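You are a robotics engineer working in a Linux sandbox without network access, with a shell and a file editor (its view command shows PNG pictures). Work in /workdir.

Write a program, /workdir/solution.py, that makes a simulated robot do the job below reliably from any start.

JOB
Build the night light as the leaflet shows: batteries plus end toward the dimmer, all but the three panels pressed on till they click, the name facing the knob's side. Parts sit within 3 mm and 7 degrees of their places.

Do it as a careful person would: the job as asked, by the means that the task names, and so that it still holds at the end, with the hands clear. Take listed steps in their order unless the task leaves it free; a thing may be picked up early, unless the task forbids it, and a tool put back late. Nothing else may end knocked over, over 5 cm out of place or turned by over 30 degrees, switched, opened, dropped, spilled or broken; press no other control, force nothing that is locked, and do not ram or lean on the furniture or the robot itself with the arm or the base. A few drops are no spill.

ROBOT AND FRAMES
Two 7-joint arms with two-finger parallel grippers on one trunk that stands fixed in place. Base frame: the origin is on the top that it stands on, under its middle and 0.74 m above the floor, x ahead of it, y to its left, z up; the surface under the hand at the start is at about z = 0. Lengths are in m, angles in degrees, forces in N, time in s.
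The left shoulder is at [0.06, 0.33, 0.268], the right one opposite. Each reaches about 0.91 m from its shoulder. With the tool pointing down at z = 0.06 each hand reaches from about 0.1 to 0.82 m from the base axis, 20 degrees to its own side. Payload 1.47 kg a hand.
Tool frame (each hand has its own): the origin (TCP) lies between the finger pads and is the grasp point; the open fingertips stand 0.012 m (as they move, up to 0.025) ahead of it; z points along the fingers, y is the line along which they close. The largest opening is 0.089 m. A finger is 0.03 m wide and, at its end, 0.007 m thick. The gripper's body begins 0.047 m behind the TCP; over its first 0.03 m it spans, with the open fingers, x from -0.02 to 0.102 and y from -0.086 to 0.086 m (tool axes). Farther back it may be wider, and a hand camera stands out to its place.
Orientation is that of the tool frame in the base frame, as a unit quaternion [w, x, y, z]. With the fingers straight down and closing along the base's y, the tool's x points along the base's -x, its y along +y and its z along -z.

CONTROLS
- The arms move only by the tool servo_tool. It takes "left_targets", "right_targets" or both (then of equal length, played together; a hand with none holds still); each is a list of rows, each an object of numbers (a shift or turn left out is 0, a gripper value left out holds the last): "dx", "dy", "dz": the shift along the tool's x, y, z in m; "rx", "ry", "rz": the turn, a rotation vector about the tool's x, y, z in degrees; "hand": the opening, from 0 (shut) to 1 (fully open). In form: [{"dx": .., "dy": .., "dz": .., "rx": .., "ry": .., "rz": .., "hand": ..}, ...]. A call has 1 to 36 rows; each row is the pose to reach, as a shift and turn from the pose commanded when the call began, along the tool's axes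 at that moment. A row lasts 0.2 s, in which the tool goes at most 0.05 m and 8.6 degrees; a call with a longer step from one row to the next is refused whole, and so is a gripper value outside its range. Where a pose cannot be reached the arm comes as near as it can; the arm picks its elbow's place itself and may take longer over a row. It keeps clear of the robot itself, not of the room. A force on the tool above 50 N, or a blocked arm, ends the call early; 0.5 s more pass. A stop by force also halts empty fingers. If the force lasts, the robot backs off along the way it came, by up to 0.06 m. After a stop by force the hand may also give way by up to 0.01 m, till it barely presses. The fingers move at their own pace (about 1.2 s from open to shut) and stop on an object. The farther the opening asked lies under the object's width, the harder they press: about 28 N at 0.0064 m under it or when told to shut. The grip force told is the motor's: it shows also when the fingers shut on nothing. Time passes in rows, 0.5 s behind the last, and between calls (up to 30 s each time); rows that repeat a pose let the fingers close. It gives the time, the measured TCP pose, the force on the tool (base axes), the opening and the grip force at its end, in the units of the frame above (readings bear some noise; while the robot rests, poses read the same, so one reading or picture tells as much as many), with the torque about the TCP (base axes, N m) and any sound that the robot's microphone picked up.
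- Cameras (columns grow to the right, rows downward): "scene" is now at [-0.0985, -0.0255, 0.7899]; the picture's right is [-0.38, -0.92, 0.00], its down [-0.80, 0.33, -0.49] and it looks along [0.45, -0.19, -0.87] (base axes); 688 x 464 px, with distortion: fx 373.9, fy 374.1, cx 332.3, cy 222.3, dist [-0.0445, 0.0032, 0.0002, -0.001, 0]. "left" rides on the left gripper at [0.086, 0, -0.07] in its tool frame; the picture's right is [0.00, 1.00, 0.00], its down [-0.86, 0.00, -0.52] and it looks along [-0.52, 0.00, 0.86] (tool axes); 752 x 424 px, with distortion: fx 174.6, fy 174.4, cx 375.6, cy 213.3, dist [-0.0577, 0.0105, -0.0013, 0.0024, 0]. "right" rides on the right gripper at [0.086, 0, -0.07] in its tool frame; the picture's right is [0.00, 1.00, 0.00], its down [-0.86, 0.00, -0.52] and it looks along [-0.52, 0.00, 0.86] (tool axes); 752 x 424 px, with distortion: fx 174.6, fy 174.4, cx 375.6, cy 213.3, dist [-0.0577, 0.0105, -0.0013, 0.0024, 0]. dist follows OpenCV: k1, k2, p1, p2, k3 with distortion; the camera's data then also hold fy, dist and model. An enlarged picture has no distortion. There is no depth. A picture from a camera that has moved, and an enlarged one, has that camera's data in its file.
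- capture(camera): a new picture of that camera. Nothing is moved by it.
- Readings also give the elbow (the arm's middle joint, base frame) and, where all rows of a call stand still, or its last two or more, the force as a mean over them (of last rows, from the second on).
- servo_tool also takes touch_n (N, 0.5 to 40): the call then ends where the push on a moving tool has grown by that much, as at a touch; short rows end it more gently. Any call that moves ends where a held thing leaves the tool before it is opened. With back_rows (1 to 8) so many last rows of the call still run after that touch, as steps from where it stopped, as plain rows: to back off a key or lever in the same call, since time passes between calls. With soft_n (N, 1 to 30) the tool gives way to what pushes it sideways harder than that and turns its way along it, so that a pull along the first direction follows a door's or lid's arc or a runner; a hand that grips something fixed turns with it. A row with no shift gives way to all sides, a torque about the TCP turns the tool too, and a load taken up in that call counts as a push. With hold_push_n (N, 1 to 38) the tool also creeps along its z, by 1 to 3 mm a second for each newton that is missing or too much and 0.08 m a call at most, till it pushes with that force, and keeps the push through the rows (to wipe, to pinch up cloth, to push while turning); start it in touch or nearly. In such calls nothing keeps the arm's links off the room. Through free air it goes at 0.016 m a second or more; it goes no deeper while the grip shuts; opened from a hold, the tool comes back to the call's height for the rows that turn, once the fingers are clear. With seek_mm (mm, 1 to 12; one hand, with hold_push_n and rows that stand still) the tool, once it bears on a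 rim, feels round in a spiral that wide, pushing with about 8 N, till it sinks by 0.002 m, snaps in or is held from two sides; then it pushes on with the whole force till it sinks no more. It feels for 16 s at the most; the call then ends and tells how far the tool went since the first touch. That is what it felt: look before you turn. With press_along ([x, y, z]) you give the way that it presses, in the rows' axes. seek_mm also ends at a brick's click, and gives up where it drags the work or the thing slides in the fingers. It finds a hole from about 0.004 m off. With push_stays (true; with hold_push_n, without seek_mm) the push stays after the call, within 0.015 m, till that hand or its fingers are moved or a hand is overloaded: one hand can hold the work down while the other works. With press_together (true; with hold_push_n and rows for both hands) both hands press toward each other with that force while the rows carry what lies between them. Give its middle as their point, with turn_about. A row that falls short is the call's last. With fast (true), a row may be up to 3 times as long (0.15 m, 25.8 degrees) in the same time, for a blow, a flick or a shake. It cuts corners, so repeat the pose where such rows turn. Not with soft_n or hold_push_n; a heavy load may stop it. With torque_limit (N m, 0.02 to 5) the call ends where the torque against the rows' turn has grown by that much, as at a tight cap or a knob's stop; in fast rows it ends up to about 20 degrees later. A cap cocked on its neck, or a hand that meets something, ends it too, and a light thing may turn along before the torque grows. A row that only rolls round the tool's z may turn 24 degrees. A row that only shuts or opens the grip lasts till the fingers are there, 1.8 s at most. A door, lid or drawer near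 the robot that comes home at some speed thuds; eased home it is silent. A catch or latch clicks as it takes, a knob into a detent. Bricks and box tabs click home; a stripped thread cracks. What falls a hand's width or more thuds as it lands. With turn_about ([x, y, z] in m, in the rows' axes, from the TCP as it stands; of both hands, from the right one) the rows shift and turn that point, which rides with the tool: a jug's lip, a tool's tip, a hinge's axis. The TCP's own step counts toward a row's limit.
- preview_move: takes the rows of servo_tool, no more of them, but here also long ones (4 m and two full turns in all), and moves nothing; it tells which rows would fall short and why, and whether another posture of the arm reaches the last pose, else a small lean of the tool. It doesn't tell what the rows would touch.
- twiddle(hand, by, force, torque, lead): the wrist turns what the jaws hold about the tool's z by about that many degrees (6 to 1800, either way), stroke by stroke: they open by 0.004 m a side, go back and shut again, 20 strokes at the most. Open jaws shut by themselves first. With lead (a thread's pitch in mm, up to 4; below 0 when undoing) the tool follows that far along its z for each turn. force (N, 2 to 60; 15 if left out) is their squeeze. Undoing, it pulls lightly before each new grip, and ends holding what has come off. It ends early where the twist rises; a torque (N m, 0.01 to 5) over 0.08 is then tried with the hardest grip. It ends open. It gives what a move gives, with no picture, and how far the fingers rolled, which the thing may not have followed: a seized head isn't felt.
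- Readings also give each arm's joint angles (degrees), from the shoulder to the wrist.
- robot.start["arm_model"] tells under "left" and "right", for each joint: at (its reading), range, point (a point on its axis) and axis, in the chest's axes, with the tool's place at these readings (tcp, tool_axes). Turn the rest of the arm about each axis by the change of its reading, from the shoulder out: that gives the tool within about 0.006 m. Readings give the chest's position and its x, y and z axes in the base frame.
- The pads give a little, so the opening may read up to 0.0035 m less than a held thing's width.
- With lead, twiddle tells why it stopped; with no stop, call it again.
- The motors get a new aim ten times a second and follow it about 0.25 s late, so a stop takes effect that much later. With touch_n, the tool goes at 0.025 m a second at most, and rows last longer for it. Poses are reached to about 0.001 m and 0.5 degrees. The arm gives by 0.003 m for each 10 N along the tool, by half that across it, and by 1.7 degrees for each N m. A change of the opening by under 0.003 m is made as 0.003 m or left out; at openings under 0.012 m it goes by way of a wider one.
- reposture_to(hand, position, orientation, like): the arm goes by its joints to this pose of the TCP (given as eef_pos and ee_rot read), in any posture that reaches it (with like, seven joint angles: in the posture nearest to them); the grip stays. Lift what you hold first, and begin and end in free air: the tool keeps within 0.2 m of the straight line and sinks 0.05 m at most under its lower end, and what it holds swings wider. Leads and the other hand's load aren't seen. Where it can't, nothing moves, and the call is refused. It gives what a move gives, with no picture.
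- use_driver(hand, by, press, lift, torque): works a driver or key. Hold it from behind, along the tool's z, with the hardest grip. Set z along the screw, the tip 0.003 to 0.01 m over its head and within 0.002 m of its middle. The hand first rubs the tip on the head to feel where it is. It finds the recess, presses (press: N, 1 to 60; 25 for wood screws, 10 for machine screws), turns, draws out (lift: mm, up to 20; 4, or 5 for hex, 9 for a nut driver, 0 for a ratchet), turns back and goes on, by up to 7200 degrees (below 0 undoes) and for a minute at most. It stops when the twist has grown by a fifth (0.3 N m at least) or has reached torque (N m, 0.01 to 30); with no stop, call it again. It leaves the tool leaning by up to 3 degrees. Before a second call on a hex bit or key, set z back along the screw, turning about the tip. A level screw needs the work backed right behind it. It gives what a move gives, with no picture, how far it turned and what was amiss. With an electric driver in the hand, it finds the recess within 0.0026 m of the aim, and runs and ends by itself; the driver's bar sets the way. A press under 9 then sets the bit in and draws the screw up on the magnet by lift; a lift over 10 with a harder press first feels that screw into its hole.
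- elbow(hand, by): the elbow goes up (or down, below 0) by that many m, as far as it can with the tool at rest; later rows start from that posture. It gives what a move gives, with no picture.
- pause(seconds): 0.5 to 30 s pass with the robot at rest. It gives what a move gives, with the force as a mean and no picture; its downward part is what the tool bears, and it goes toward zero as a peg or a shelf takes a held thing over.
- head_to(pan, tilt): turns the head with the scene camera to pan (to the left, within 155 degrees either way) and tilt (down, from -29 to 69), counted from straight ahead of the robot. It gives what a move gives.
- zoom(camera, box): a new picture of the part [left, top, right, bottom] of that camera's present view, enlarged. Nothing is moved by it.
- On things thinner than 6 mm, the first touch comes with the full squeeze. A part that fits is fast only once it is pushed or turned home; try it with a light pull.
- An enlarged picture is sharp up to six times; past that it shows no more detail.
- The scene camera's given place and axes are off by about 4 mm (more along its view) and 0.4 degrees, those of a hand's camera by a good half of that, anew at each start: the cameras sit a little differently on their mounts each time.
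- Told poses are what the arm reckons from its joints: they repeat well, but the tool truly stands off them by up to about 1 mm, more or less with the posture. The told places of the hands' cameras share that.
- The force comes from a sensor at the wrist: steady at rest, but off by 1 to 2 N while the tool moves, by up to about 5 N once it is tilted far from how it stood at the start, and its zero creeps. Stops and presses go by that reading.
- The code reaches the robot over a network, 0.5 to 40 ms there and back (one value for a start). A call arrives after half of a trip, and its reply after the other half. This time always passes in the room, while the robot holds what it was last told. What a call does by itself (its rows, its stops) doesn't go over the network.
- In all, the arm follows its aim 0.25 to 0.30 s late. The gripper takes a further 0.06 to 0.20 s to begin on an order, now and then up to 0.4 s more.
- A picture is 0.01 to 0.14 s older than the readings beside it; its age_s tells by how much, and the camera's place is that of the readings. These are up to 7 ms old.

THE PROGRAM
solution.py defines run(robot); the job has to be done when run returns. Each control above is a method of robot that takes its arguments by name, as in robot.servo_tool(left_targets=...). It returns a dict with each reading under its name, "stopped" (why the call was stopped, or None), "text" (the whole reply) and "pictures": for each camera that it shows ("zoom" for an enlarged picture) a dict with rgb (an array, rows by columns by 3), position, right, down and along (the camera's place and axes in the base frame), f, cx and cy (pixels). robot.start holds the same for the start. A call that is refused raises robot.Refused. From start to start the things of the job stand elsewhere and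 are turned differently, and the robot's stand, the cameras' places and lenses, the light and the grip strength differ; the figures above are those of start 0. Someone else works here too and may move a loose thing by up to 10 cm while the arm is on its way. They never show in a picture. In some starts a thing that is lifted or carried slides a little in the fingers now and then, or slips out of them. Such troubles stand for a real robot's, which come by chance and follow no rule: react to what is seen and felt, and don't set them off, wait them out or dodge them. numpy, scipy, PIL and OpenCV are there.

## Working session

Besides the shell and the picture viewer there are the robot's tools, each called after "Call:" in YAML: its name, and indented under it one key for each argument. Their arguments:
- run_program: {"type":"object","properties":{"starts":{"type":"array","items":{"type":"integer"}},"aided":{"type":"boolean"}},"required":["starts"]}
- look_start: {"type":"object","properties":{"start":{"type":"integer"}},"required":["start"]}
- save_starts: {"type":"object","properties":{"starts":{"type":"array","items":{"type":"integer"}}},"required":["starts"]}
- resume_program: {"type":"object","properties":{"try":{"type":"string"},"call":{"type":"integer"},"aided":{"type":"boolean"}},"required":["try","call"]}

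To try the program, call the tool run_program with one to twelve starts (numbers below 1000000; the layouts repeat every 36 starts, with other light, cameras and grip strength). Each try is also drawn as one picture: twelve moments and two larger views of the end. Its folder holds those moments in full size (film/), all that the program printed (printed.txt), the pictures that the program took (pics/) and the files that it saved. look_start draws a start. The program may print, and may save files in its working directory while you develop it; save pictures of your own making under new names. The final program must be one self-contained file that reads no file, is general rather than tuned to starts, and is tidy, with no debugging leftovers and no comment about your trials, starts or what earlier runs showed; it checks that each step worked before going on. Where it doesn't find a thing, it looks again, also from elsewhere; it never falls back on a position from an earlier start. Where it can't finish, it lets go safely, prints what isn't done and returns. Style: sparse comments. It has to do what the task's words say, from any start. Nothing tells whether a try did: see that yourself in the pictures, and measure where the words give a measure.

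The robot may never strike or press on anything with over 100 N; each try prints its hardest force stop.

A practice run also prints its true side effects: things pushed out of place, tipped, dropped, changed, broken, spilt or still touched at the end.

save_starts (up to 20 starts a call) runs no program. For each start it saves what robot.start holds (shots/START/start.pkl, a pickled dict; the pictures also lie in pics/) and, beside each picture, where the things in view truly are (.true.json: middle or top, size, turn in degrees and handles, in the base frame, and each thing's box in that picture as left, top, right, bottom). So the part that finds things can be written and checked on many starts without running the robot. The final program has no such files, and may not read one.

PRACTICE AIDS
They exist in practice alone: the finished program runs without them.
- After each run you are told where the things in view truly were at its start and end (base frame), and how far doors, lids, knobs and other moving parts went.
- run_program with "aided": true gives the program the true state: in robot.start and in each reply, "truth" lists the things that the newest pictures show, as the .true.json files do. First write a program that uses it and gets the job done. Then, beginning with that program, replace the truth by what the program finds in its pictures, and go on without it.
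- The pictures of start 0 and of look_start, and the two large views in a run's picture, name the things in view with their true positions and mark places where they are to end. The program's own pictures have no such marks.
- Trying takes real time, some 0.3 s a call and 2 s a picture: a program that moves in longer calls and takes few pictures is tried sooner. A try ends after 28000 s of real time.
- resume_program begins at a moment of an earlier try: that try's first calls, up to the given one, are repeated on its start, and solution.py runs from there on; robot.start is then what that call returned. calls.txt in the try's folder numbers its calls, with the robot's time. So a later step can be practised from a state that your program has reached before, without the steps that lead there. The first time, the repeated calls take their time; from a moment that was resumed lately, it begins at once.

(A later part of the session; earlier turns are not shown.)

```bash
cd /workdir && ls -la . src dev runs && cat src/a_geom.py src/b_solids.py
```

```text
.:
total 44
drwxr-xr-x  8 agent agent 4096 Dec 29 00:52 .
drwxr-xr-x 22 root  root  4096 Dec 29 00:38 ..
drwxr-xr-x  2 agent agent 4096 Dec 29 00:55 dev
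drwxr-xr-x  2 agent agent 4096 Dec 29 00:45 pics
drwxr-xr-x  7 agent agent 4096 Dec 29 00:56 runs
drwxr-xr-x 38 agent agent 4096 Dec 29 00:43 shots
-rw-r--r--  1 agent agent 6455 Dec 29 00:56 solution.py
drwxr-xr-x  2 agent agent 4096 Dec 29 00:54 src
drwxr-xr-x  3 agent agent 4096 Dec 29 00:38 start0

dev:
total 40
drwxr-xr-x 2 agent agent 4096 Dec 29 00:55 .
drwxr-xr-x 8 agent agent 4096 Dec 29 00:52 ..
-rw-r--r-- 1 agent agent  773 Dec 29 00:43 lay.py
-rw-r--r-- 1 agent agent 3908 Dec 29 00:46 lib0.py
-rw-r--r-- 1 agent agent 2098 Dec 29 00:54 m_base.py
-rw-r--r-- 1 agent agent 2950 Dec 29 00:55 m_rest.py
-rw-r--r-- 1 agent agent 3819 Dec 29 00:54 meas.py
-rw-r--r-- 1 agent agent  772 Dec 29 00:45 mont.py
-rw-r--r-- 1 agent agent  921 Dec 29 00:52 ortho.py
-rw-r--r-- 1 agent agent 1809 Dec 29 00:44 plotlay.py

runs:
total 28
drwxr-xr-x 7 agent agent 4096 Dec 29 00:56 .
drwxr-xr-x 8 agent agent 4096 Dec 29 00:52 ..
drwxr-xr-x 3 agent agent 4096 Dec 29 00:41 002_start1
drwxr-xr-x 4 agent agent 4096 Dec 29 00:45 004_start0
drwxr-xr-x 4 agent agent 4096 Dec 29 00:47 005_start27
drwxr-xr-x 4 agent agent 4096 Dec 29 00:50 006_start27
drwxr-xr-x 4 agent agent 4096 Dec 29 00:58 007_start27

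src:
total 24
drwxr-xr-x 2 agent agent  4096 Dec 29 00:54 .
drwxr-xr-x 8 agent agent  4096 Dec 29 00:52 ..
-rw-r--r-- 1 agent agent  1394 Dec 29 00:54 a_geom.py
-rw-r--r-- 1 agent agent 11680 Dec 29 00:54 b_solids.py
"""Builds the night light: batteries, light strip, cover, knob and three panels."""
import itertools

import cv2
import numpy as np
from scipy.spatial.transform import Rotation

MM = 0.001


# ---------------------------------------------------------------- frames

def unit(v):
    return v / np.maximum(np.linalg.norm(v, axis=-1, keepdims=True), 1e-12)


def frame(xyz=(0, 0, 0), rotation=None):
    T = np.eye(4)
    T[:3, 3] = xyz
    if rotation is not None:
        T[:3, :3] = rotation
    return T


def turn(axis, degrees):
    vector = np.eye(3)["xyz".index(axis)] * degrees
    return Rotation.from_rotvec(vector, degrees=True).as_matrix()


def flat(x, y, z=0.0, yaw=0.0):
    return frame((x, y, z), turn("z", yaw))


def inv(T):
    return frame(-T[:3, :3].T @ T[:3, 3], T[:3, :3].T)


def apply(T, points):
    return np.asarray(points, float) @ T[:3, :3].T + T[:3, 3]


def twist(v):
    return frame(v[:3], Rotation.from_rotvec(v[3:]).as_matrix())


def untwist(T):
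    return np.r_[T[:3, 3], Rotation.from_matrix(T[:3, :3]).as_rotvec()]


def yaw_of(T):
    return float(np.degrees(np.arctan2(T[1, 0], T[0, 0])))


def wrap(degrees):
    return (degrees + 180.0) % 360.0 - 180.0


def raised(T, height):
    return frame((0, 0, height)) @ T


def gap_between(A, B):
    d = untwist(inv(A) @ B)
    return float(np.linalg.norm(d[:3])), float(np.degrees(np.linalg.norm(d[3:])))


# ---------------------------------------------------------------- shapes

COLOURS = {
    "table": (185, 185, 185), "black": (55, 55, 55), "brass": (190, 145, 45),
    "steel": (170, 170, 170), "print": (205, 205, 205), "wood": (178, 142, 96),
    "hole": (60, 48, 34), "white": (220, 220, 220), "led": (220, 180, 65),
    "cell": (45, 80, 168), "pink": (190, 110, 135), "yellow": (178, 157, 50),
    "sky": (100, 152, 200), "hand": (30, 30, 30), "skip": (0, 0, 0),
}
KINDS = list(COLOURS)
KIND = {name: i for i, name in enumerate(KINDS)}
DARK_KINDS = ("black", "hole", "hand")


def contrast_table():
    """The RGB weights that best tell each kind from each other kind; zero where none do."""
    table = np.zeros((len(KINDS), len(KINDS), 3))
    for a, b in itertools.permutations(KINDS, 2):
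        step = np.subtract(COLOURS[a], COLOURS[b], dtype=float)
        dark = (a in DARK_KINDS) + (b in DARK_KINDS)
        if dark == 0:
            step -= 0.9 * step.mean()
        if dark < 2 and "skip" not in (a, b) and np.linalg.norm(step) > 30:
            table[KIND[a], KIND[b]] = unit(step)
    return table


CONTRAST = contrast_table()


class Solid:
    """A convex prism, given in mm by its anticlockwise outline and its two heights."""

    def __init__(self, kind, outline, z0, z1, place=np.eye(4), pitch=2.5, edges=True):
        self.kind = KIND[kind]
        outline = np.asarray(outline, float) * MM
        count = len(outline)
        low = apply(place, np.c_[outline, np.full(count, z0 * MM)])
        high = apply(place, np.c_[outline, np.full(count, z1 * MM)])
        up = place[:3, 2]
        sides = unit(np.cross(np.roll(low, -1, 0) - low, up))
        self.corners = np.vstack([low, high])
        self.normals = np.vstack([sides, -up, up])
        self.offsets = np.r_[np.sum(sides * low, 1), -up @ low[0], up @ high[0]]
        samples = [np.zeros((0, 12))]
        for i in range(count if edges else 0):
            j = (i + 1) % count
            for a, b, n1, n2 in ((low[i], low[j], sides[i], -up), (high[i], high[j], sides[i], up),
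                                 (low[i], high[i], sides[i], sides[i - 1])):
                length = np.linalg.norm(b - a)
                if length > 0.6 * MM:
                    n = max(1, int(length / (pitch * MM) + 0.37))
                    points = a + np.outer((np.arange(n) + 0.5) / n, b - a)
                    samples.append(np.c_[points, np.tile(np.r_[unit(b - a), n1, n2], (n, 1))])
        self.samples = np.vstack(samples)

    def depth(self, eye, rays):
        slope = rays @ self.normals.T
        t = (self.offsets - self.normals @ eye) / np.where(np.abs(slope) < 1e-12, 1e-12, slope)
        enter = np.where(slope < 0, t, -np.inf).max(1)
        leave = np.where(slope < 0, np.inf, t).min(1)
        return np.where((enter < leave) & (enter > 0), enter, np.inf)

    def distance(self, points):
        """Never more than the true distance; below zero inside."""
        return (points @ self.normals.T - self.offsets).max(-1)


def rectangle(x0, x1, y0, y1):
    return [(x0, y0), (x1, y0), (x1, y1), (x0, y1)]


def circle(x, y, radius, count=24, start=0.0, sweep=360.0):
    angles = np.radians(start + np.linspace(0, sweep, count, endpoint=sweep < 360))
    return np.c_[x + radius * np.cos(angles), y + radius * np.sin(angles)]


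def block(kind, x, y, length, width, z0, z1, **options):
    outline = rectangle(x - length / 2, x + length / 2, y - width / 2, y + width / 2)
    return Solid(kind, outline, z0, z1, **options)


def post(kind, x, y, radius, z0, z1, count=24, **options):
    return Solid(kind, circle(x, y, radius, count), z0, z1, **options)


def first_hit(eye, rays, groups):
    """Kind and depth of what each ray meets first; groups hold (solids, pose)."""
    depth = np.full(len(rays), np.inf)
    kind = np.full(len(rays), KIND["table"])
    for solids, pose in groups:
        local_eye, local_rays = apply(inv(pose), eye), rays @ pose[:3, :3]
        for solid in solids:
            d = solid.depth(local_eye, local_rays)
            nearer = d < depth
            depth[nearer], kind[nearer] = d[nearer], solid.kind
    return kind, depth


# ---------------------------------------------------------------- fitting shapes to pictures

class View:
    """An undistorted picture with its camera's pose (x right, y down, z ahead)."""

    def __init__(self, rgb, pose, focal, centre, hiders=()):
        self.rgb, self.pose, self.focal = rgb, pose, focal
        self.centre, self.hiders = np.asarray(centre, float), list(hiders)
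        self.smooth = cv2.GaussianBlur(rgb, (0, 0), 0.7)

    @property
    def eye(self):
        return self.pose[:3, 3]

    def pixels(self, points):
        local = (np.asarray(points) - self.eye) @ self.pose[:3, :3]
        return self.centre + self.focal * local[..., :2] / np.maximum(local[..., 2:], 1e-4)

    def rays(self, pixels):
        xy = (np.asarray(pixels, float) - self.centre) / self.focal
        return unit(np.concatenate([xy, np.ones_like(xy[..., :1])], -1) @ self.pose[:3, :3].T)

    def on_level(self, pixels, z):
        rays = self.rays(pixels)
        return self.eye + rays * ((z - self.eye[2]) / np.minimum(rays[..., 2:], -1e-3))

    def contains(self, pixels, margin=0.0):
        size = np.array(self.rgb.shape[1::-1]) - 1
        return np.all((pixels >= margin) & (pixels <= size - margin), -1)

    def sample(self, pixels, image=None):
        pixels = pixels.astype(np.float32)
        image = self.smooth if image is None else image
        return cv2.remap(image, pixels[..., 0], pixels[..., 1], cv2.INTER_LINEAR,
                         borderMode=cv2.BORDER_REPLICATE)


def outline_in(view, solids, pose, others=()):
    """The points of the solids' outlines that this view should show as edges."""
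    samples = np.vstack([s.samples for s in solids])
    owner = np.repeat(np.arange(len(solids)), [len(s.samples) for s in solids])
    sight = samples[:, :3] - apply(inv(pose), view.eye)
    keep = np.sum(sight * samples[:, 6:9], 1) * np.sum(sight * samples[:, 9:], 1) < 0
    keep &= view.contains(view.pixels(apply(pose, samples[:, :3])), 3)
    index = np.flatnonzero(keep)
    samples, sight = samples[index], sight[index]
    out = unit(np.cross(samples[:, 3:6], sight))
    out *= np.sign(np.sum(out * (samples[:, 6:9] + samples[:, 9:]), 1))[:, None]
    points, out = apply(pose, samples[:, :3]), out @ pose[:3, :3].T
    offsets = np.array([-0.25, 0.25, -0.6, 1.2])[:, None, None] * MM
    rays = unit(points + offsets * out - view.eye).reshape(-1, 3)
    groups = [(solids, pose), *others, *view.hiders]
    kind, depth = (a.reshape(4, -1) for a in first_hit(view.eye, rays, groups))
    own = np.array([s.kind for s in solids])[owner[index]]
    distance = np.linalg.norm(sight, axis=1)
    weights = CONTRAST[own, kind[1]]
    keep = (kind[0] == own) & (kind[2] == own) & (kind[1] == kind[3]) & weights.any(1)
    keep &= depth[1] > distance - 1.5 * MM
    return dict(point=samples[keep, :3], tangent=samples[keep, 3:6], out=out[keep],
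                weights=weights[keep], owner=owner[index][keep], index=index[keep])


def find_edges(view, outline, pose, reach):
    """Adds to an outline the planes through the eye in which its edges were found."""
    points = apply(pose, outline["point"])
    tangent = outline["tangent"] @ pose[:3, :3].T
    at = view.pixels(points)
    along = unit(view.pixels(points + MM * tangent) - at)
    across = along[:, ::-1] * (1, -1)
    scale = np.sum((view.pixels(points + MM * outline["out"]) - at) * across, 1) / MM
    across, scale = across * np.sign(scale)[:, None], np.abs(scale)
    span = np.maximum(reach * scale, 2.0)
    stride = max(0.5, np.median(span) / 24)
    half = max(2, int(round(min(0.5 * MM * np.median(scale), 2.0) / stride)))
    count = int(min(span.max(), 2 * np.median(span)) / stride) + half + 1
    steps = np.arange(-count, count + 1) * stride
    line = at[:, None] + steps[:, None] * across[:, None]
    side = np.clip(0.5 * MM * scale, 0.5, 2.5)[:, None, None] * along[:, None]
    profile = sum(view.sample(line + k * side) for k in (-1, 0, 1)) / 3
    signal = np.einsum("nkc,nc->nk", profile, outline["weights"])
    kernel = np.r_[np.ones(half), 0, -np.ones(half)][None] / half
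    response = cv2.filter2D(signal, -1, kernel, borderType=cv2.BORDER_REPLICATE)
    peak = (response >= np.roll(response, 1, 1)) & (response > np.roll(response, -1, 1))
    peak &= (np.abs(steps) <= span[:, None]) & view.contains(line, 1)
    peak[:, :half] = peak[:, -half:] = False
    merit = np.minimum(response, 40) + 0.15 * response
    merit = np.where(peak, merit * (1 - 0.5 * (steps / span[:, None]) ** 2), -1)
    rows, best = np.arange(len(at)), np.clip(merit.argmax(1), 1, len(steps) - 2)
    before, top, after = (response[rows, best + k] for k in (-1, 0, 1))
    shift = 0.5 * (before - after) / np.minimum(before - 2 * top + after, -1e-6)
    found = at + (steps[best] + np.clip(shift, -1, 1) * stride)[:, None] * across
    plane = unit(np.cross(view.rays(found), view.rays(found + along))) @ view.pose[:3, :3]
    seen = (merit[rows, best] > 0) & (top > 8)
    return dict(outline, plane=plane, seen=seen, grain=np.maximum(0.12 * MM, 0.35 / scale))


def edge_errors(edges, pose_in_camera):
    """Misses of the edges in m, and how they change with the thing's and the camera's pose."""
    plane = edges["plane"]
    in_camera = apply(pose_in_camera, edges["point"])
    local = plane @ pose_in_camera[:3, :3]
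    by_thing = np.c_[local, np.cross(edges["point"], local)]
    by_camera = -np.c_[plane, np.cross(in_camera, plane)]
    return np.sum(plane * in_camera, 1), by_thing, by_camera


def robust_weights(edges, error, width):
    width = np.maximum(width, 4 * edges["grain"])
    return edges["seen"] * np.clip(1 - (error / width) ** 2, 0, 1) ** 2 / (3 * edges["grain"]) ** 2


def spread(mm, degrees):
    return np.r_[np.multiply(mm, MM), np.radians(degrees)]


class Fit:
    def __init__(self, pose, score=0.0, count=0, shares=None, covariance=None):
        self.pose, self.score, self.count = pose, score, count
        self.shares, self.covariance = shares or {}, covariance


def fit_pose(views, solids, guess, freedom, reaches=(5, 3, 1.5, 0.8), others=()):
    """Moves the solids from guess, as far as freedom lets them, onto the views' edges."""
    pose, stiffness = guess, np.diag(1 / freedom ** 2)
    for reach in np.multiply(reaches, MM):
        found = []
        for view in views:
            outline = outline_in(view, solids, pose, others)
            if len(outline["point"]):
                found.append((view, find_edges(view, outline, pose, reach)))
        if not found:
            return Fit(pose)
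        for width in reach * np.array([1.5, 1.0, 0.7, 0.5, 0.5]):
            H, g = stiffness.copy(), stiffness @ untwist(inv(guess) @ pose)
            for view, edges in found:
                error, J, _ = edge_errors(edges, inv(view.pose) @ pose)
                weighted = J.T * robust_weights(edges, error, width)
                H, g = H + weighted @ J, g + weighted @ error
            pose = pose @ twist(-np.linalg.solve(H, g))
    good, kinds = [], []
    for view, edges in found:
        error = edge_errors(edges, inv(view.pose) @ pose)[0]
        good.append(edges["seen"] & (np.abs(error) < np.maximum(0.45 * MM, 2.5 * edges["grain"])))
        kinds.append(np.array([s.kind for s in solids])[edges["owner"]])
    good, kinds = np.concatenate(good), np.concatenate(kinds)
    shares = {KINDS[k]: good[kinds == k].mean() for k in set(kinds) if np.sum(kinds == k) >= 6}
    return Fit(pose, good.mean(), int(good.sum()), shares, np.linalg.inv(H))
```

```bash
cd /workdir && cat dev/lib0.py dev/meas.py dev/m_base.py dev/m_rest.py dev/lay.py; cat solution.py | head -80
```

```text
import numpy as np, cv2, pickle, os
from scipy.spatial.transform import Rotation as Rot

def quat_R(q):
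    return Rot.from_quat([q[1], q[2], q[3], q[0]]).as_matrix()
def R_quat(R):
    x, y, z, w = Rot.from_matrix(R).as_quat()
    return [float(w), float(x), float(y), float(z)]
DOWN = np.diag([-1., 1., -1.])
def Rz(a): return Rot.from_euler('z', a, degrees=True).as_matrix()
def down(yaw=0., pitch=0.):
    return Rz(yaw) @ DOWN @ Rot.from_euler('y', pitch, degrees=True).as_matrix()

class B:
    def __init__(s, robot):
        s.r = robot; s.last = robot.start; s.n = 0
    def pose(s, h):
        return np.array(s.last[h + '_eef_pos']), quat_R(s.last[h + '_ee_rot'])
    def rows(s, h, p, R, hand=None, step=0.045, astep=8., minrows=1):
        p0, R0 = s.pose(h)
        d = R0.T @ (np.array(p) - p0); w = Rot.from_matrix(R0.T @ R).as_rotvec(degrees=True)
        n = int(max(minrows, np.ceil(np.linalg.norm(d) / step), np.ceil(np.linalg.norm(w) / astep)))
        out = []
        for i in range(1, n + 1):
            r = dict(zip(('dx', 'dy', 'dz', 'rx', 'ry', 'rz'), map(float, np.r_[d, w] * i / n)))
            if hand is not None: r['hand'] = hand
            out.append(r)
        return out
    def go(s, h, p, R, hand=None, step=0.045, astep=8., minrows=1, **kw):
        rows = s.rows(h, p, R, hand, step, astep, minrows)
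        s.last = s.r.servo_tool(**{h + '_targets': rows[:36]}, **kw)
        s.show(h)
        return s.last
    def show(s, h):
        L = s.last
        print(f"t={L['time']:.1f} {h} pos", L[h + '_eef_pos'], 'F', L[h + '_ft_force'], 'M', L[h + '_moment'], 'op', L[h + '_opening'], L[h + '_grip_force'], 'stopped', L['stopped'], [l for l in L['text'].split('\n') if 'sound' in l or 'heard' in l or 'click' in l])
    def save(s, name, pic):
        pickle.dump(pic, open(name + '.pkl', 'wb'))
        cv2.imwrite(name + '.png', pic['rgb'][:, :, ::-1])
    def cap(s, cam, name):
        r = s.r.capture(camera=cam); s.save(name, r['pictures'][cam]); return r
    def zoom(s, cam, box, name):
        r = s.r.zoom(camera=cam, box=[int(b) for b in box]); s.save(name, r['pictures']['zoom']); return r
def proj(pic, P):
    d = np.asarray(P) - pic['position']
    z = d @ pic['along']; x = d @ pic['right'] / z; y = d @ pic['down'] / z
    if 'dist' in pic:
        k1, k2, p1, p2, k3 = pic['dist']; r2 = x * x + y * y; k = 1 + k1 * r2 + k2 * r2 ** 2 + k3 * r2 ** 3
        x, y = x * k + 2 * p1 * x * y + p2 * (r2 + 2 * x * x), y * k + p1 * (r2 + 2 * y * y) + 2 * p2 * x * y
    return np.stack([pic['f'] * x + pic['cx'], pic.get('fy', pic['f']) * y + pic['cy']], -1)
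CAM = np.array([0.086, 0, -0.07])
def look_pose(P, yaw, dist, elev=90., pitch=0.):
    R = down(yaw, pitch)
    d = Rz(yaw) @ np.array([np.cos(np.radians(elev)), 0, -np.sin(np.radians(elev))])
    return np.asarray(P) - d * dist - R @ CAM, R
def corners(c, size, yaw):
    return np.array([np.array(c) + Rz(yaw) @ (np.array(size) * [i, j, k] / 2) for i in (-1, 1) for j in (-1, 1) for k in (-1, 1)])
def handcam(b, h):
    p, R = b.pose(h)
    return dict(position=p + R @ CAM, right=R @ [0, 1, 0], down=R @ [-0.856, 0, -0.517], along=R @ [-0.517, 0, 0.856], f=174.6, cx=375.6, cy=213.3, dist=[-0.0577, 0.0105, -0.0013, 0.0024, 0])
def zoom_on(b, h, pts, name, m=4):
    u = proj(handcam(b, h), pts)
    box = np.r_[np.maximum(u.min(0) - m, 0), np.minimum(u.max(0) + m, [752, 424])]
    try:
        r = b.zoom(h, box, name)
    except b.r.Refused as e:
        print(name, e); return
    p = r['pictures']['zoom']
    p['tcp'] = b.pose(h); p['hand'] = h
    pickle.dump(p, open(name + '.pkl', 'wb'))
    print(name, box.round(), r['text'], p['rgb'].shape, p['f'], p['cx'], p['cy'])
def goto(b, h, p, R, **kw):
    for _ in range(3):
        b.go(h, p, R, **kw)
        if np.linalg.norm(b.pose(h)[0] - p) < 0.003 or b.last['stopped']: break
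    if 'short' in b.last['text']: print(b.last['text'])
import sys,pickle; sys.path.insert(0,'/workdir/dev')
exec(open('/workdir/src/a_geom.py').read()+open('/workdir/src/b_solids.py').read())
from scipy.optimize import least_squares
np.set_printoptions(precision=2,suppress=True,linewidth=170)
def L(n,r='006_start27'):
    p=pickle.load(open(f'/workdir/runs/{r}/{n}.pkl','rb'))
    R=Rotation.from_matrix(np.c_[p['right'],p['down'],p['along']]).as_matrix()
    v=View(p['rgb'].astype(np.float32),frame(p['position'],R),p['f'],(p['cx'],p['cy'])); v.told=v.pose.copy(); v.name=n; v.tcp=p.get('tcp')
    return v
def draw(v,solids,pose,reach=1.0,others=(),gam=0.7):
    im=(255*(np.clip(v.rgb[:,:,::-1],0,255)/255)**gam).astype(np.uint8).copy()
    o=outline_in(v,solids,pose,others)
    if len(o['point'])==0: return im
    e=find_edges(v,o,pose,reach*MM); err=edge_errors(e,inv(v.pose)@pose)[0]
    for u,s,r in zip(v.pixels(apply(pose,o['point'])),e['seen'],err):
        cv2.circle(im,tuple(int(round(a*16)) for a in u),14,(0,255,0) if s and abs(r)<.3*MM else (0,160,255) if s else (0,0,255),-1,cv2.LINE_AA,4)
    return im
def bundle(views,build,dims,pose,cam=np.zeros(6),free=(),freecam=True,reaches=(4,2.5,1.5,1,.7,.7),pfree=spread((50,50,.01),(.01,.01,20)),perview=0.0,others=()):
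    dims=dict(dims); guess=pose; PV=np.zeros((len(views),3))
    for reach in reaches:
        S=build(dims); F=[]
        for v,pv in zip(views,PV):
            v.pose=frame(pv)@v.told@twist(cam); o=outline_in(v,S,pose,others); F.append(find_edges(v,o,pose,reach*MM))
        base=np.vstack([s.samples for s in S])[:,:3]; D=[]
        for k in free:
            for h in(1e-3,-1e-3):
                A=np.vstack([s.samples for s in build({**dims,k:dims[k]+h})])[:,:3]
                if A.shape==base.shape and np.abs(A-base).max()<1e-4: D.append((A-base)/h);break
            else: raise Exception(k)
        D=np.array(D).reshape(len(free),len(base),3); dd=np.zeros(len(free)); nv=len(views); n=12+len(free)+3*nv
        for w in reach*MM*np.array([1.5,1,.7,.5,.5]):
            pri=np.r_[1/pfree**2,1/spread((3,3,3),(.4,.4,.4))**2*(1 if freecam else 1e12),np.full(len(free),1/3**2),np.full(3*nv,1/max(perview*MM,1e-8)**2)]
            H=np.diag(pri); g=pri*np.r_[untwist(inv(guess)@pose),cam if freecam else 0*cam,dd,PV.ravel()]; E=[]
            for i,(v,e) in enumerate(zip(views,F)):
                v.pose=frame(PV[i])@v.told@twist(cam); Dv=D[:,e['index']]
                e2=dict(e,point=e['point']+np.einsum('k,knc->nc',dd,Dv)); err,Jt,Jc=edge_errors(e2,inv(v.pose)@pose)
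                Jv=np.zeros((len(err),3*nv)); Jv[:,3*i:3*i+3]=-e['plane']@v.pose[:3,:3].T
                J=np.c_[Jt,Jc,np.einsum('nc,knc->nk',Jt[:,:3],Dv),Jv]; W=robust_weights(e,err,w); H+=(J.T*W)@J; g+=(J.T*W)@err; E.append((np.sqrt(np.sum(W*err**2)/W.sum())*1e3,(W>0).mean()))
            x=-np.linalg.solve(H,g); pose=pose@twist(x[:6]); cam=cam+x[6:12]; dd+=x[12:12+len(free)]; PV+=x[12+len(free):].reshape(-1,3)
        for k,d in zip(free,dd): dims[k]+=d
    sd=np.sqrt(np.diag(np.linalg.inv(H)))
    print('pose',pose[:3,3]*1e3,round(yaw_of(pose),2),'cam',cam[:3]*1e3,np.degrees(cam[3:]));print('rms',np.array(E).T)
    if perview: print('pv',PV.T*1e3)
    print({k:(round(float(dims[k]),2),round(float(s),2)) for k,s in zip(free,sd[12:])})
    return pose,cam,dims
def wire(v,solids,pose,sc=1,im=None,col=(0,255,0),gam=0.55):
    if im is None: im=cv2.resize((255*(np.clip(v.rgb[:,:,::-1],0,255)/255)**gam).astype(np.uint8),None,fx=sc,fy=sc,interpolation=cv2.INTER_CUBIC)
    for s in solids:
        u=(v.pixels(apply(pose,s.corners))+.5)*sc-.5; n=len(u)//2; U=[tuple(int(round(a*16)) for a in p) for p in np.clip(u,-5000,5000)]
        for i in range(n):
            for a,b in((i,(i+1)%n),(n+i,n+(i+1)%n))+(((i,n+i),) if n<12 else ()): cv2.line(im,U[a],U[b],col,1,cv2.LINE_AA,4)
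    return im
from meas import *
from mont import mont
def build(d):
    S=[block('black',0,0,d['L'],d['W'],d['z0'],d['h1'],pitch=3),block('black',0,0,189,49.5,d['h1'],d['h2'],edges=False)]
    for x in(d['p1'],d['p2']):
        S+=[post('black',x,d['py'],5,d['h2'],d['h2']+2.5,12,edges=False),post('brass',x,d['py'],d['pr'],d['ph']-.3,d['ph'],16)]
    for k,kind in(('c1','steel'),('c2','brass'),('c3','steel'),('c4','brass')):
        S+=[block(kind,d[k],d['by'],d['ct'],d['cw'],d['ch']-0.3,d['ch'],pitch=1.5)]
    for x in(d['t1'],d['t2']):
        z=d['h2']
        S+=[block('print',x-d['tp'],d['ty'],3,.9,z,z+.05,pitch=1),block('print',x+d['tp'],d['ty'],3.3,.9,z,z+.05,pitch=1),block('print',x+d['tp'],d['ty'],.9,3.3,z,z+.05,pitch=1)]
        for c in(-18,18):
            S+=[block('black',x+c,d['by']+s*9.5,6.5,3,z,z+14,edges=False) for s in(-1,1)]
    S+=[post('black',d['dx'],d['dy'],8,d['h2'],d['d1']-.3,edges=False),post('steel',d['dx'],d['dy'],d['r1'],d['d1']-.3,d['d1']),post('steel',d['dx'],d['dy'],d['r2'],d['d1'],d['d2']),post('steel',d['dx'],d['dy'],d['r3'],d['d2'],d['d3'])]
    return S
d=dict(L=196,W=58,z0=0,h1=5,h2=10.5,p1=-58.5,p2=58.5,py=12.5,pr=2.3,ph=22,c1=-88,c2=-32.2,c3=-25.8,c4=29.8,by=-11,ct=2,cw=10,ch=24,t1=-60,t2=2,tp=9.5,ty=-11,dx=68,dy=-11,d1=22.5,d2=41,d3=48,r1=8,r2=4.5,r3=3)
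V=[L(f'base{k}') for k in(0,1,2,3,4,5,6,9,10)]+[L(f'base{k}_{j}') for k in(0,5,6) for j in range(3)]+[L(f'base{k}_{j}','005_start27') for k in(0,1) for j in range(3)]
pose,cam,_=bundle(V,build,d,flat(.247,-.062,0,77))
pose,cam,d=bundle(V,build,d,pose,cam,free=[k for k in d if k not in('z0',)],reaches=(1.5,1.5,1,1,.7,.7),perview=.1)
print(repr(cam))
Wf=[block('black',x+c,-11+s*8.9,6,3,10.5,24) for x in(-60,2) for c in(-18,18) for s in(-1,1)]+[block('black',x+c,-11,6,14.8,10.5,12.5) for x in(-60,2) for c in(-18,18)]+[post('black',x,12.5,r,a,b) for x in(-58.5,58.5) for r,a,b in((4.5,10.5,14),(2.25,14,22))]+[post('black',68,-11,r,a,b) for r,a,b in((4.5,23,41),(3,41,52))]+[block('black',0,0,189,49.6,5,10.5)]
mont([wire(V[i],Wf,pose,1.35) for i in(13,16,17,22,3,8)],'/workdir/pics/m.png',2,1)
from meas import *
from mont import mont
camL=spread((1.48,-.68,2.5),(.03,-.17,.15))
AX=frame((0,0,0),turn('y',90))
def bat(d):
    P=frame((0,0,d['z']*MM))@AX
    return [post('cell',0,0,d['r'],-d['h'],d['m'],place=P,count=32),post('white',0,0,d['r'],d['m'],d['h'],place=P,count=32),post('skip',0,0,2.5,d['h'],d['h']+1.3,place=P,edges=False)]
out=[]
V=[L(f'bat{k}') for k in range(4)]; board=[([block('wood',0,0,90,100,0,6,edges=False)],flat(.137,.127,0,-76))]
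for c in((.114,.121),(.162,.133)):
    d=dict(z=13,r=7,h=24,m=10)
    p,_,_=bundle(V,bat,d,flat(*c,0,-76),camL,freecam=False,others=board)
    p,_,d=bundle(V,bat,d,p,camL,free=list(d),freecam=False,others=board,reaches=(1.5,1,1,.7))
out+=[draw(v,bat(d),p,others=board) for v in (V[1],V[3])]
def strip(d):
    return [block('white',0,0,d['L'],d['W'],0,d['h'])]+[block('led',d['x0']+i*d['p'],0,d['a'],d['a'],d['h'],d['h']+d['t'],pitch=1.5) for i in range(-5,6)]
V=[L(f'strip{k}') for k in range(4)]; d=dict(L=156,W=14,h=13.2,x0=0,p=14,a=4.5,t=.6)
p,_,_=bundle(V,strip,d,flat(.392,.267,0,42),camL,freecam=False)
p,_,d=bundle(V,strip,d,p,camL,free=['h','p','a'],freecam=False,reaches=(1.5,1,1,.7))
out+=[wire(v,strip(d),p) for v in(V[0],V[1])]
def knob(d):
    return [post('black',0,0,d['r1'],0,d['h1']),post('steel',0,0,d['r2'],d['h1'],d['h2'])]
V=[L(f'knob{k}') for k in range(3)]; d=dict(r1=10.7,r2=10.5,h1=7,h2=17)
p,_,_=bundle(V,knob,d,flat(.188,.361,0,0),camL,freecam=False,pfree=spread((9,9,.01),(.01,.01,.01)))
p,_,d=bundle(V,knob,d,p,camL,free=['r1','r2','h1'],freecam=False,reaches=(1.5,1,1,.7),pfree=spread((9,9,.01),(.01,.01,.01)))
out+=[wire(V[0],knob(d),p)]
def cover(d):
    h=d['h']
    return [block('wood',0,0,d['L'],d['W'],0,h,pitch=3)]+[block('hole',d['x%d'%i],d['y'],d['l%d'%i],d['w'],h,h+.02,pitch=1.5) for i in range(3)]+[post('hole',d['hx'],d['hy'],d['r'],h,h+.02)]
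V=[L(f'cover{k}') for k in range(4)]+[L('stand3')][:0]; d=dict(L=196,W=58,h=36,x0=-64,x1=0,x2=64,l0=27.5,l1=51.5,l2=19.5,y=13,w=5,hx=68,hy=-11,r=5.5)
p,camR,_=bundle(V,cover,d,flat(.24,-.252,0,-6))
p,camR,d=bundle(V,cover,d,p,camR,free=[k for k in d if k!='h'],reaches=(1,1,.7,.7))
out+=[draw(v,cover(d),p,.7) for v in (V[1],V[2],V[3])]
mont(out,'/workdir/pics/m.png',3,.9)
ims=[]
for n,c,hw,top in(('pink',(.464,-.131),.03,.095),('yell',(.471,-.206),.03,.095),('blue',(.48,-.3),.042,.12)):
  for vn in (n+'2','stand0'):
    v=L(vn); v.pose=v.told@twist(camR); res=.00025; xs=np.arange(-hw,hw,res); zs=np.arange(.12,.005,-res); X,Z=np.meshgrid(xs,zs)
    im=v.sample(v.pixels(apply(flat(*c,0,-84),np.stack([X,0*X-.002,Z],-1))),v.rgb)[:,:,::-1].clip(0,255).astype(np.uint8).copy()
    for x in range(-40,41,10):
        i=int(round((x*MM+hw)/res))
        if 0<=i<im.shape[1]: im[::5,i]=(0,255,0)
    for z in range(10,120,10):
        i=int(round((.12-z*MM)/res)); im[i,::5]=(0,255,0); cv2.putText(im,str(z),(0,i),0,.35,(0,0,255))
    ims.append(im)
cv2.imwrite('/workdir/pics/m2.png',np.hstack(ims))
import json,glob,pickle,numpy as np
def truth(s):
    d={}
    for c in ('scene','left','right'):
        for t in json.load(open(f'/workdir/shots/{s}/pics/000_{c}.true.json'))['things']:
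            d[(t['name'],tuple(t['centre']))]=t
    return list(d.values())
if __name__=='__main__':
  for s in range(36):
    try: T=truth(s)
    except Exception as e: continue
    st=pickle.load(open(f'/workdir/shots/{s}/start.pkl','rb'))
    print('== start',s,st['left_eef_pos'],st['right_eef_pos'],st['head pan, tilt'])
    for t in sorted(T,key=lambda t:t['name']):
        if s<4 or t['name'] in('night light base',): print('   ',t['name'],t['centre'],t['size'],t['yaw'],t['tilt'],{k:v for k,v in t.items() if k not in('name','centre','size','yaw','tilt','box','foot_top_z')})
import numpy as np, cv2, pickle, os
from scipy.spatial.transform import Rotation as Rot

def quat_R(q):
    return Rot.from_quat([q[1], q[2], q[3], q[0]]).as_matrix()
def R_quat(R):
    x, y, z, w = Rot.from_matrix(R).as_quat()
    return [float(w), float(x), float(y), float(z)]
DOWN = np.diag([-1., 1., -1.])
def Rz(a): return Rot.from_euler('z', a, degrees=True).as_matrix()
def down(yaw=0., pitch=0.):
    return Rz(yaw) @ DOWN @ Rot.from_euler('y', pitch, degrees=True).as_matrix()

class B:
    def __init__(s, robot):
        s.r = robot; s.last = robot.start; s.n = 0
    def pose(s, h):
        return np.array(s.last[h + '_eef_pos']), quat_R(s.last[h + '_ee_rot'])
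    def rows(s, h, p, R, hand=None, step=0.045, astep=8., minrows=1):
        p0, R0 = s.pose(h)
        d = R0.T @ (np.array(p) - p0); w = Rot.from_matrix(R0.T @ R).as_rotvec(degrees=True)
        n = int(max(minrows, np.ceil(np.linalg.norm(d) / step), np.ceil(np.linalg.norm(w) / astep)))
        out = []
        for i in range(1, n + 1):
            r = dict(zip(('dx', 'dy', 'dz', 'rx', 'ry', 'rz'), map(float, np.r_[d, w] * i / n)))
            if hand is not None: r['hand'] = hand
            out.append(r)
        return out
    def go(s, h, p, R, hand=None, step=0.045, astep=8., minrows=1, **kw):
        rows = s.rows(h, p, R, hand, step, astep, minrows)
        s.last = s.r.servo_tool(**{h + '_targets': rows[:36]}, **kw)
        s.show(h)
        return s.last
    def show(s, h):
        L = s.last
        print(f"t={L['time']:.1f} {h} pos", L[h + '_eef_pos'], 'F', L[h + '_ft_force'], 'M', L[h + '_moment'], 'op', L[h + '_opening'], L[h + '_grip_force'], 'stopped', L['stopped'], [l for l in L['text'].split('\n') if 'sound' in l or 'heard' in l or 'click' in l])
    def save(s, name, pic):
        pickle.dump(pic, open(name + '.pkl', 'wb'))
        cv2.imwrite(name + '.png', pic['rgb'][:, :, ::-1])
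    def cap(s, cam, name):
        r = s.r.capture(camera=cam); s.save(name, r['pictures'][cam]); return r
    def zoom(s, cam, box, name):
        r = s.r.zoom(camera=cam, box=[int(b) for b in box]); s.save(name, r['pictures']['zoom']); return r
def proj(pic, P):
    d = np.asarray(P) - pic['position']
    z = d @ pic['along']; x = d @ pic['right'] / z; y = d @ pic['down'] / z
    if 'dist' in pic:
        k1, k2, p1, p2, k3 = pic['dist']; r2 = x * x + y * y; k = 1 + k1 * r2 + k2 * r2 ** 2 + k3 * r2 ** 3
        x, y = x * k + 2 * p1 * x * y + p2 * (r2 + 2 * x * x), y * k + p1 * (r2 + 2 * y * y) + 2 * p2 * x * y
    return np.stack([pic['f'] * x + pic['cx'], pic.get('fy', pic['f']) * y + pic['cy']], -1)
CAM = np.array([0.086, 0, -0.07])
def look_pose(P, yaw, dist, elev=90., pitch=0.):
    R = down(yaw, pitch)
    d = Rz(yaw) @ np.array([np.cos(np.radians(elev)), 0, -np.sin(np.radians(elev))])
    return np.asarray(P) - d * dist - R @ CAM, R
def corners(c, size, yaw):
    return np.array([np.array(c) + Rz(yaw) @ (np.array(size) * [i, j, k] / 2) for i in (-1, 1) for j in (-1, 1) for k in (-1, 1)])
def handcam(b, h):
    p, R = b.pose(h)
    return dict(position=p + R @ CAM, right=R @ [0, 1, 0], down=R @ [-0.856, 0, -0.517], along=R @ [-0.517, 0, 0.856], f=174.6, cx=375.6, cy=213.3, dist=[-0.0577, 0.0105, -0.0013, 0.0024, 0])
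def zoom_on(b, h, pts, name, m=4):
    u = proj(handcam(b, h), pts)
    box = np.r_[np.maximum(u.min(0) - m, 0), np.minimum(u.max(0) + m, [752, 424])]
    try:
        r = b.zoom(h, box, name)
    except b.r.Refused as e:
        print(name, e); return
    p = r['pictures']['zoom']
    p['tcp'] = b.pose(h); p['hand'] = h
    pickle.dump(p, open(name + '.pkl', 'wb'))
    print(name, box.round(), r['text'], p['rgb'].shape, p['f'], p['cx'], p['cy'])
def goto(b, h, p, R, **kw):
    for _ in range(3):
        b.go(h, p, R, **kw)
        if np.linalg.norm(b.pose(h)[0] - p) < 0.003 or b.last['stopped']: break
    if 'short' in b.last['text']: print(b.last['text'])

def run(robot):
    b = B(robot)
    goto(b, 'right', [0.25, -0.55, 0.3], down(0))
```

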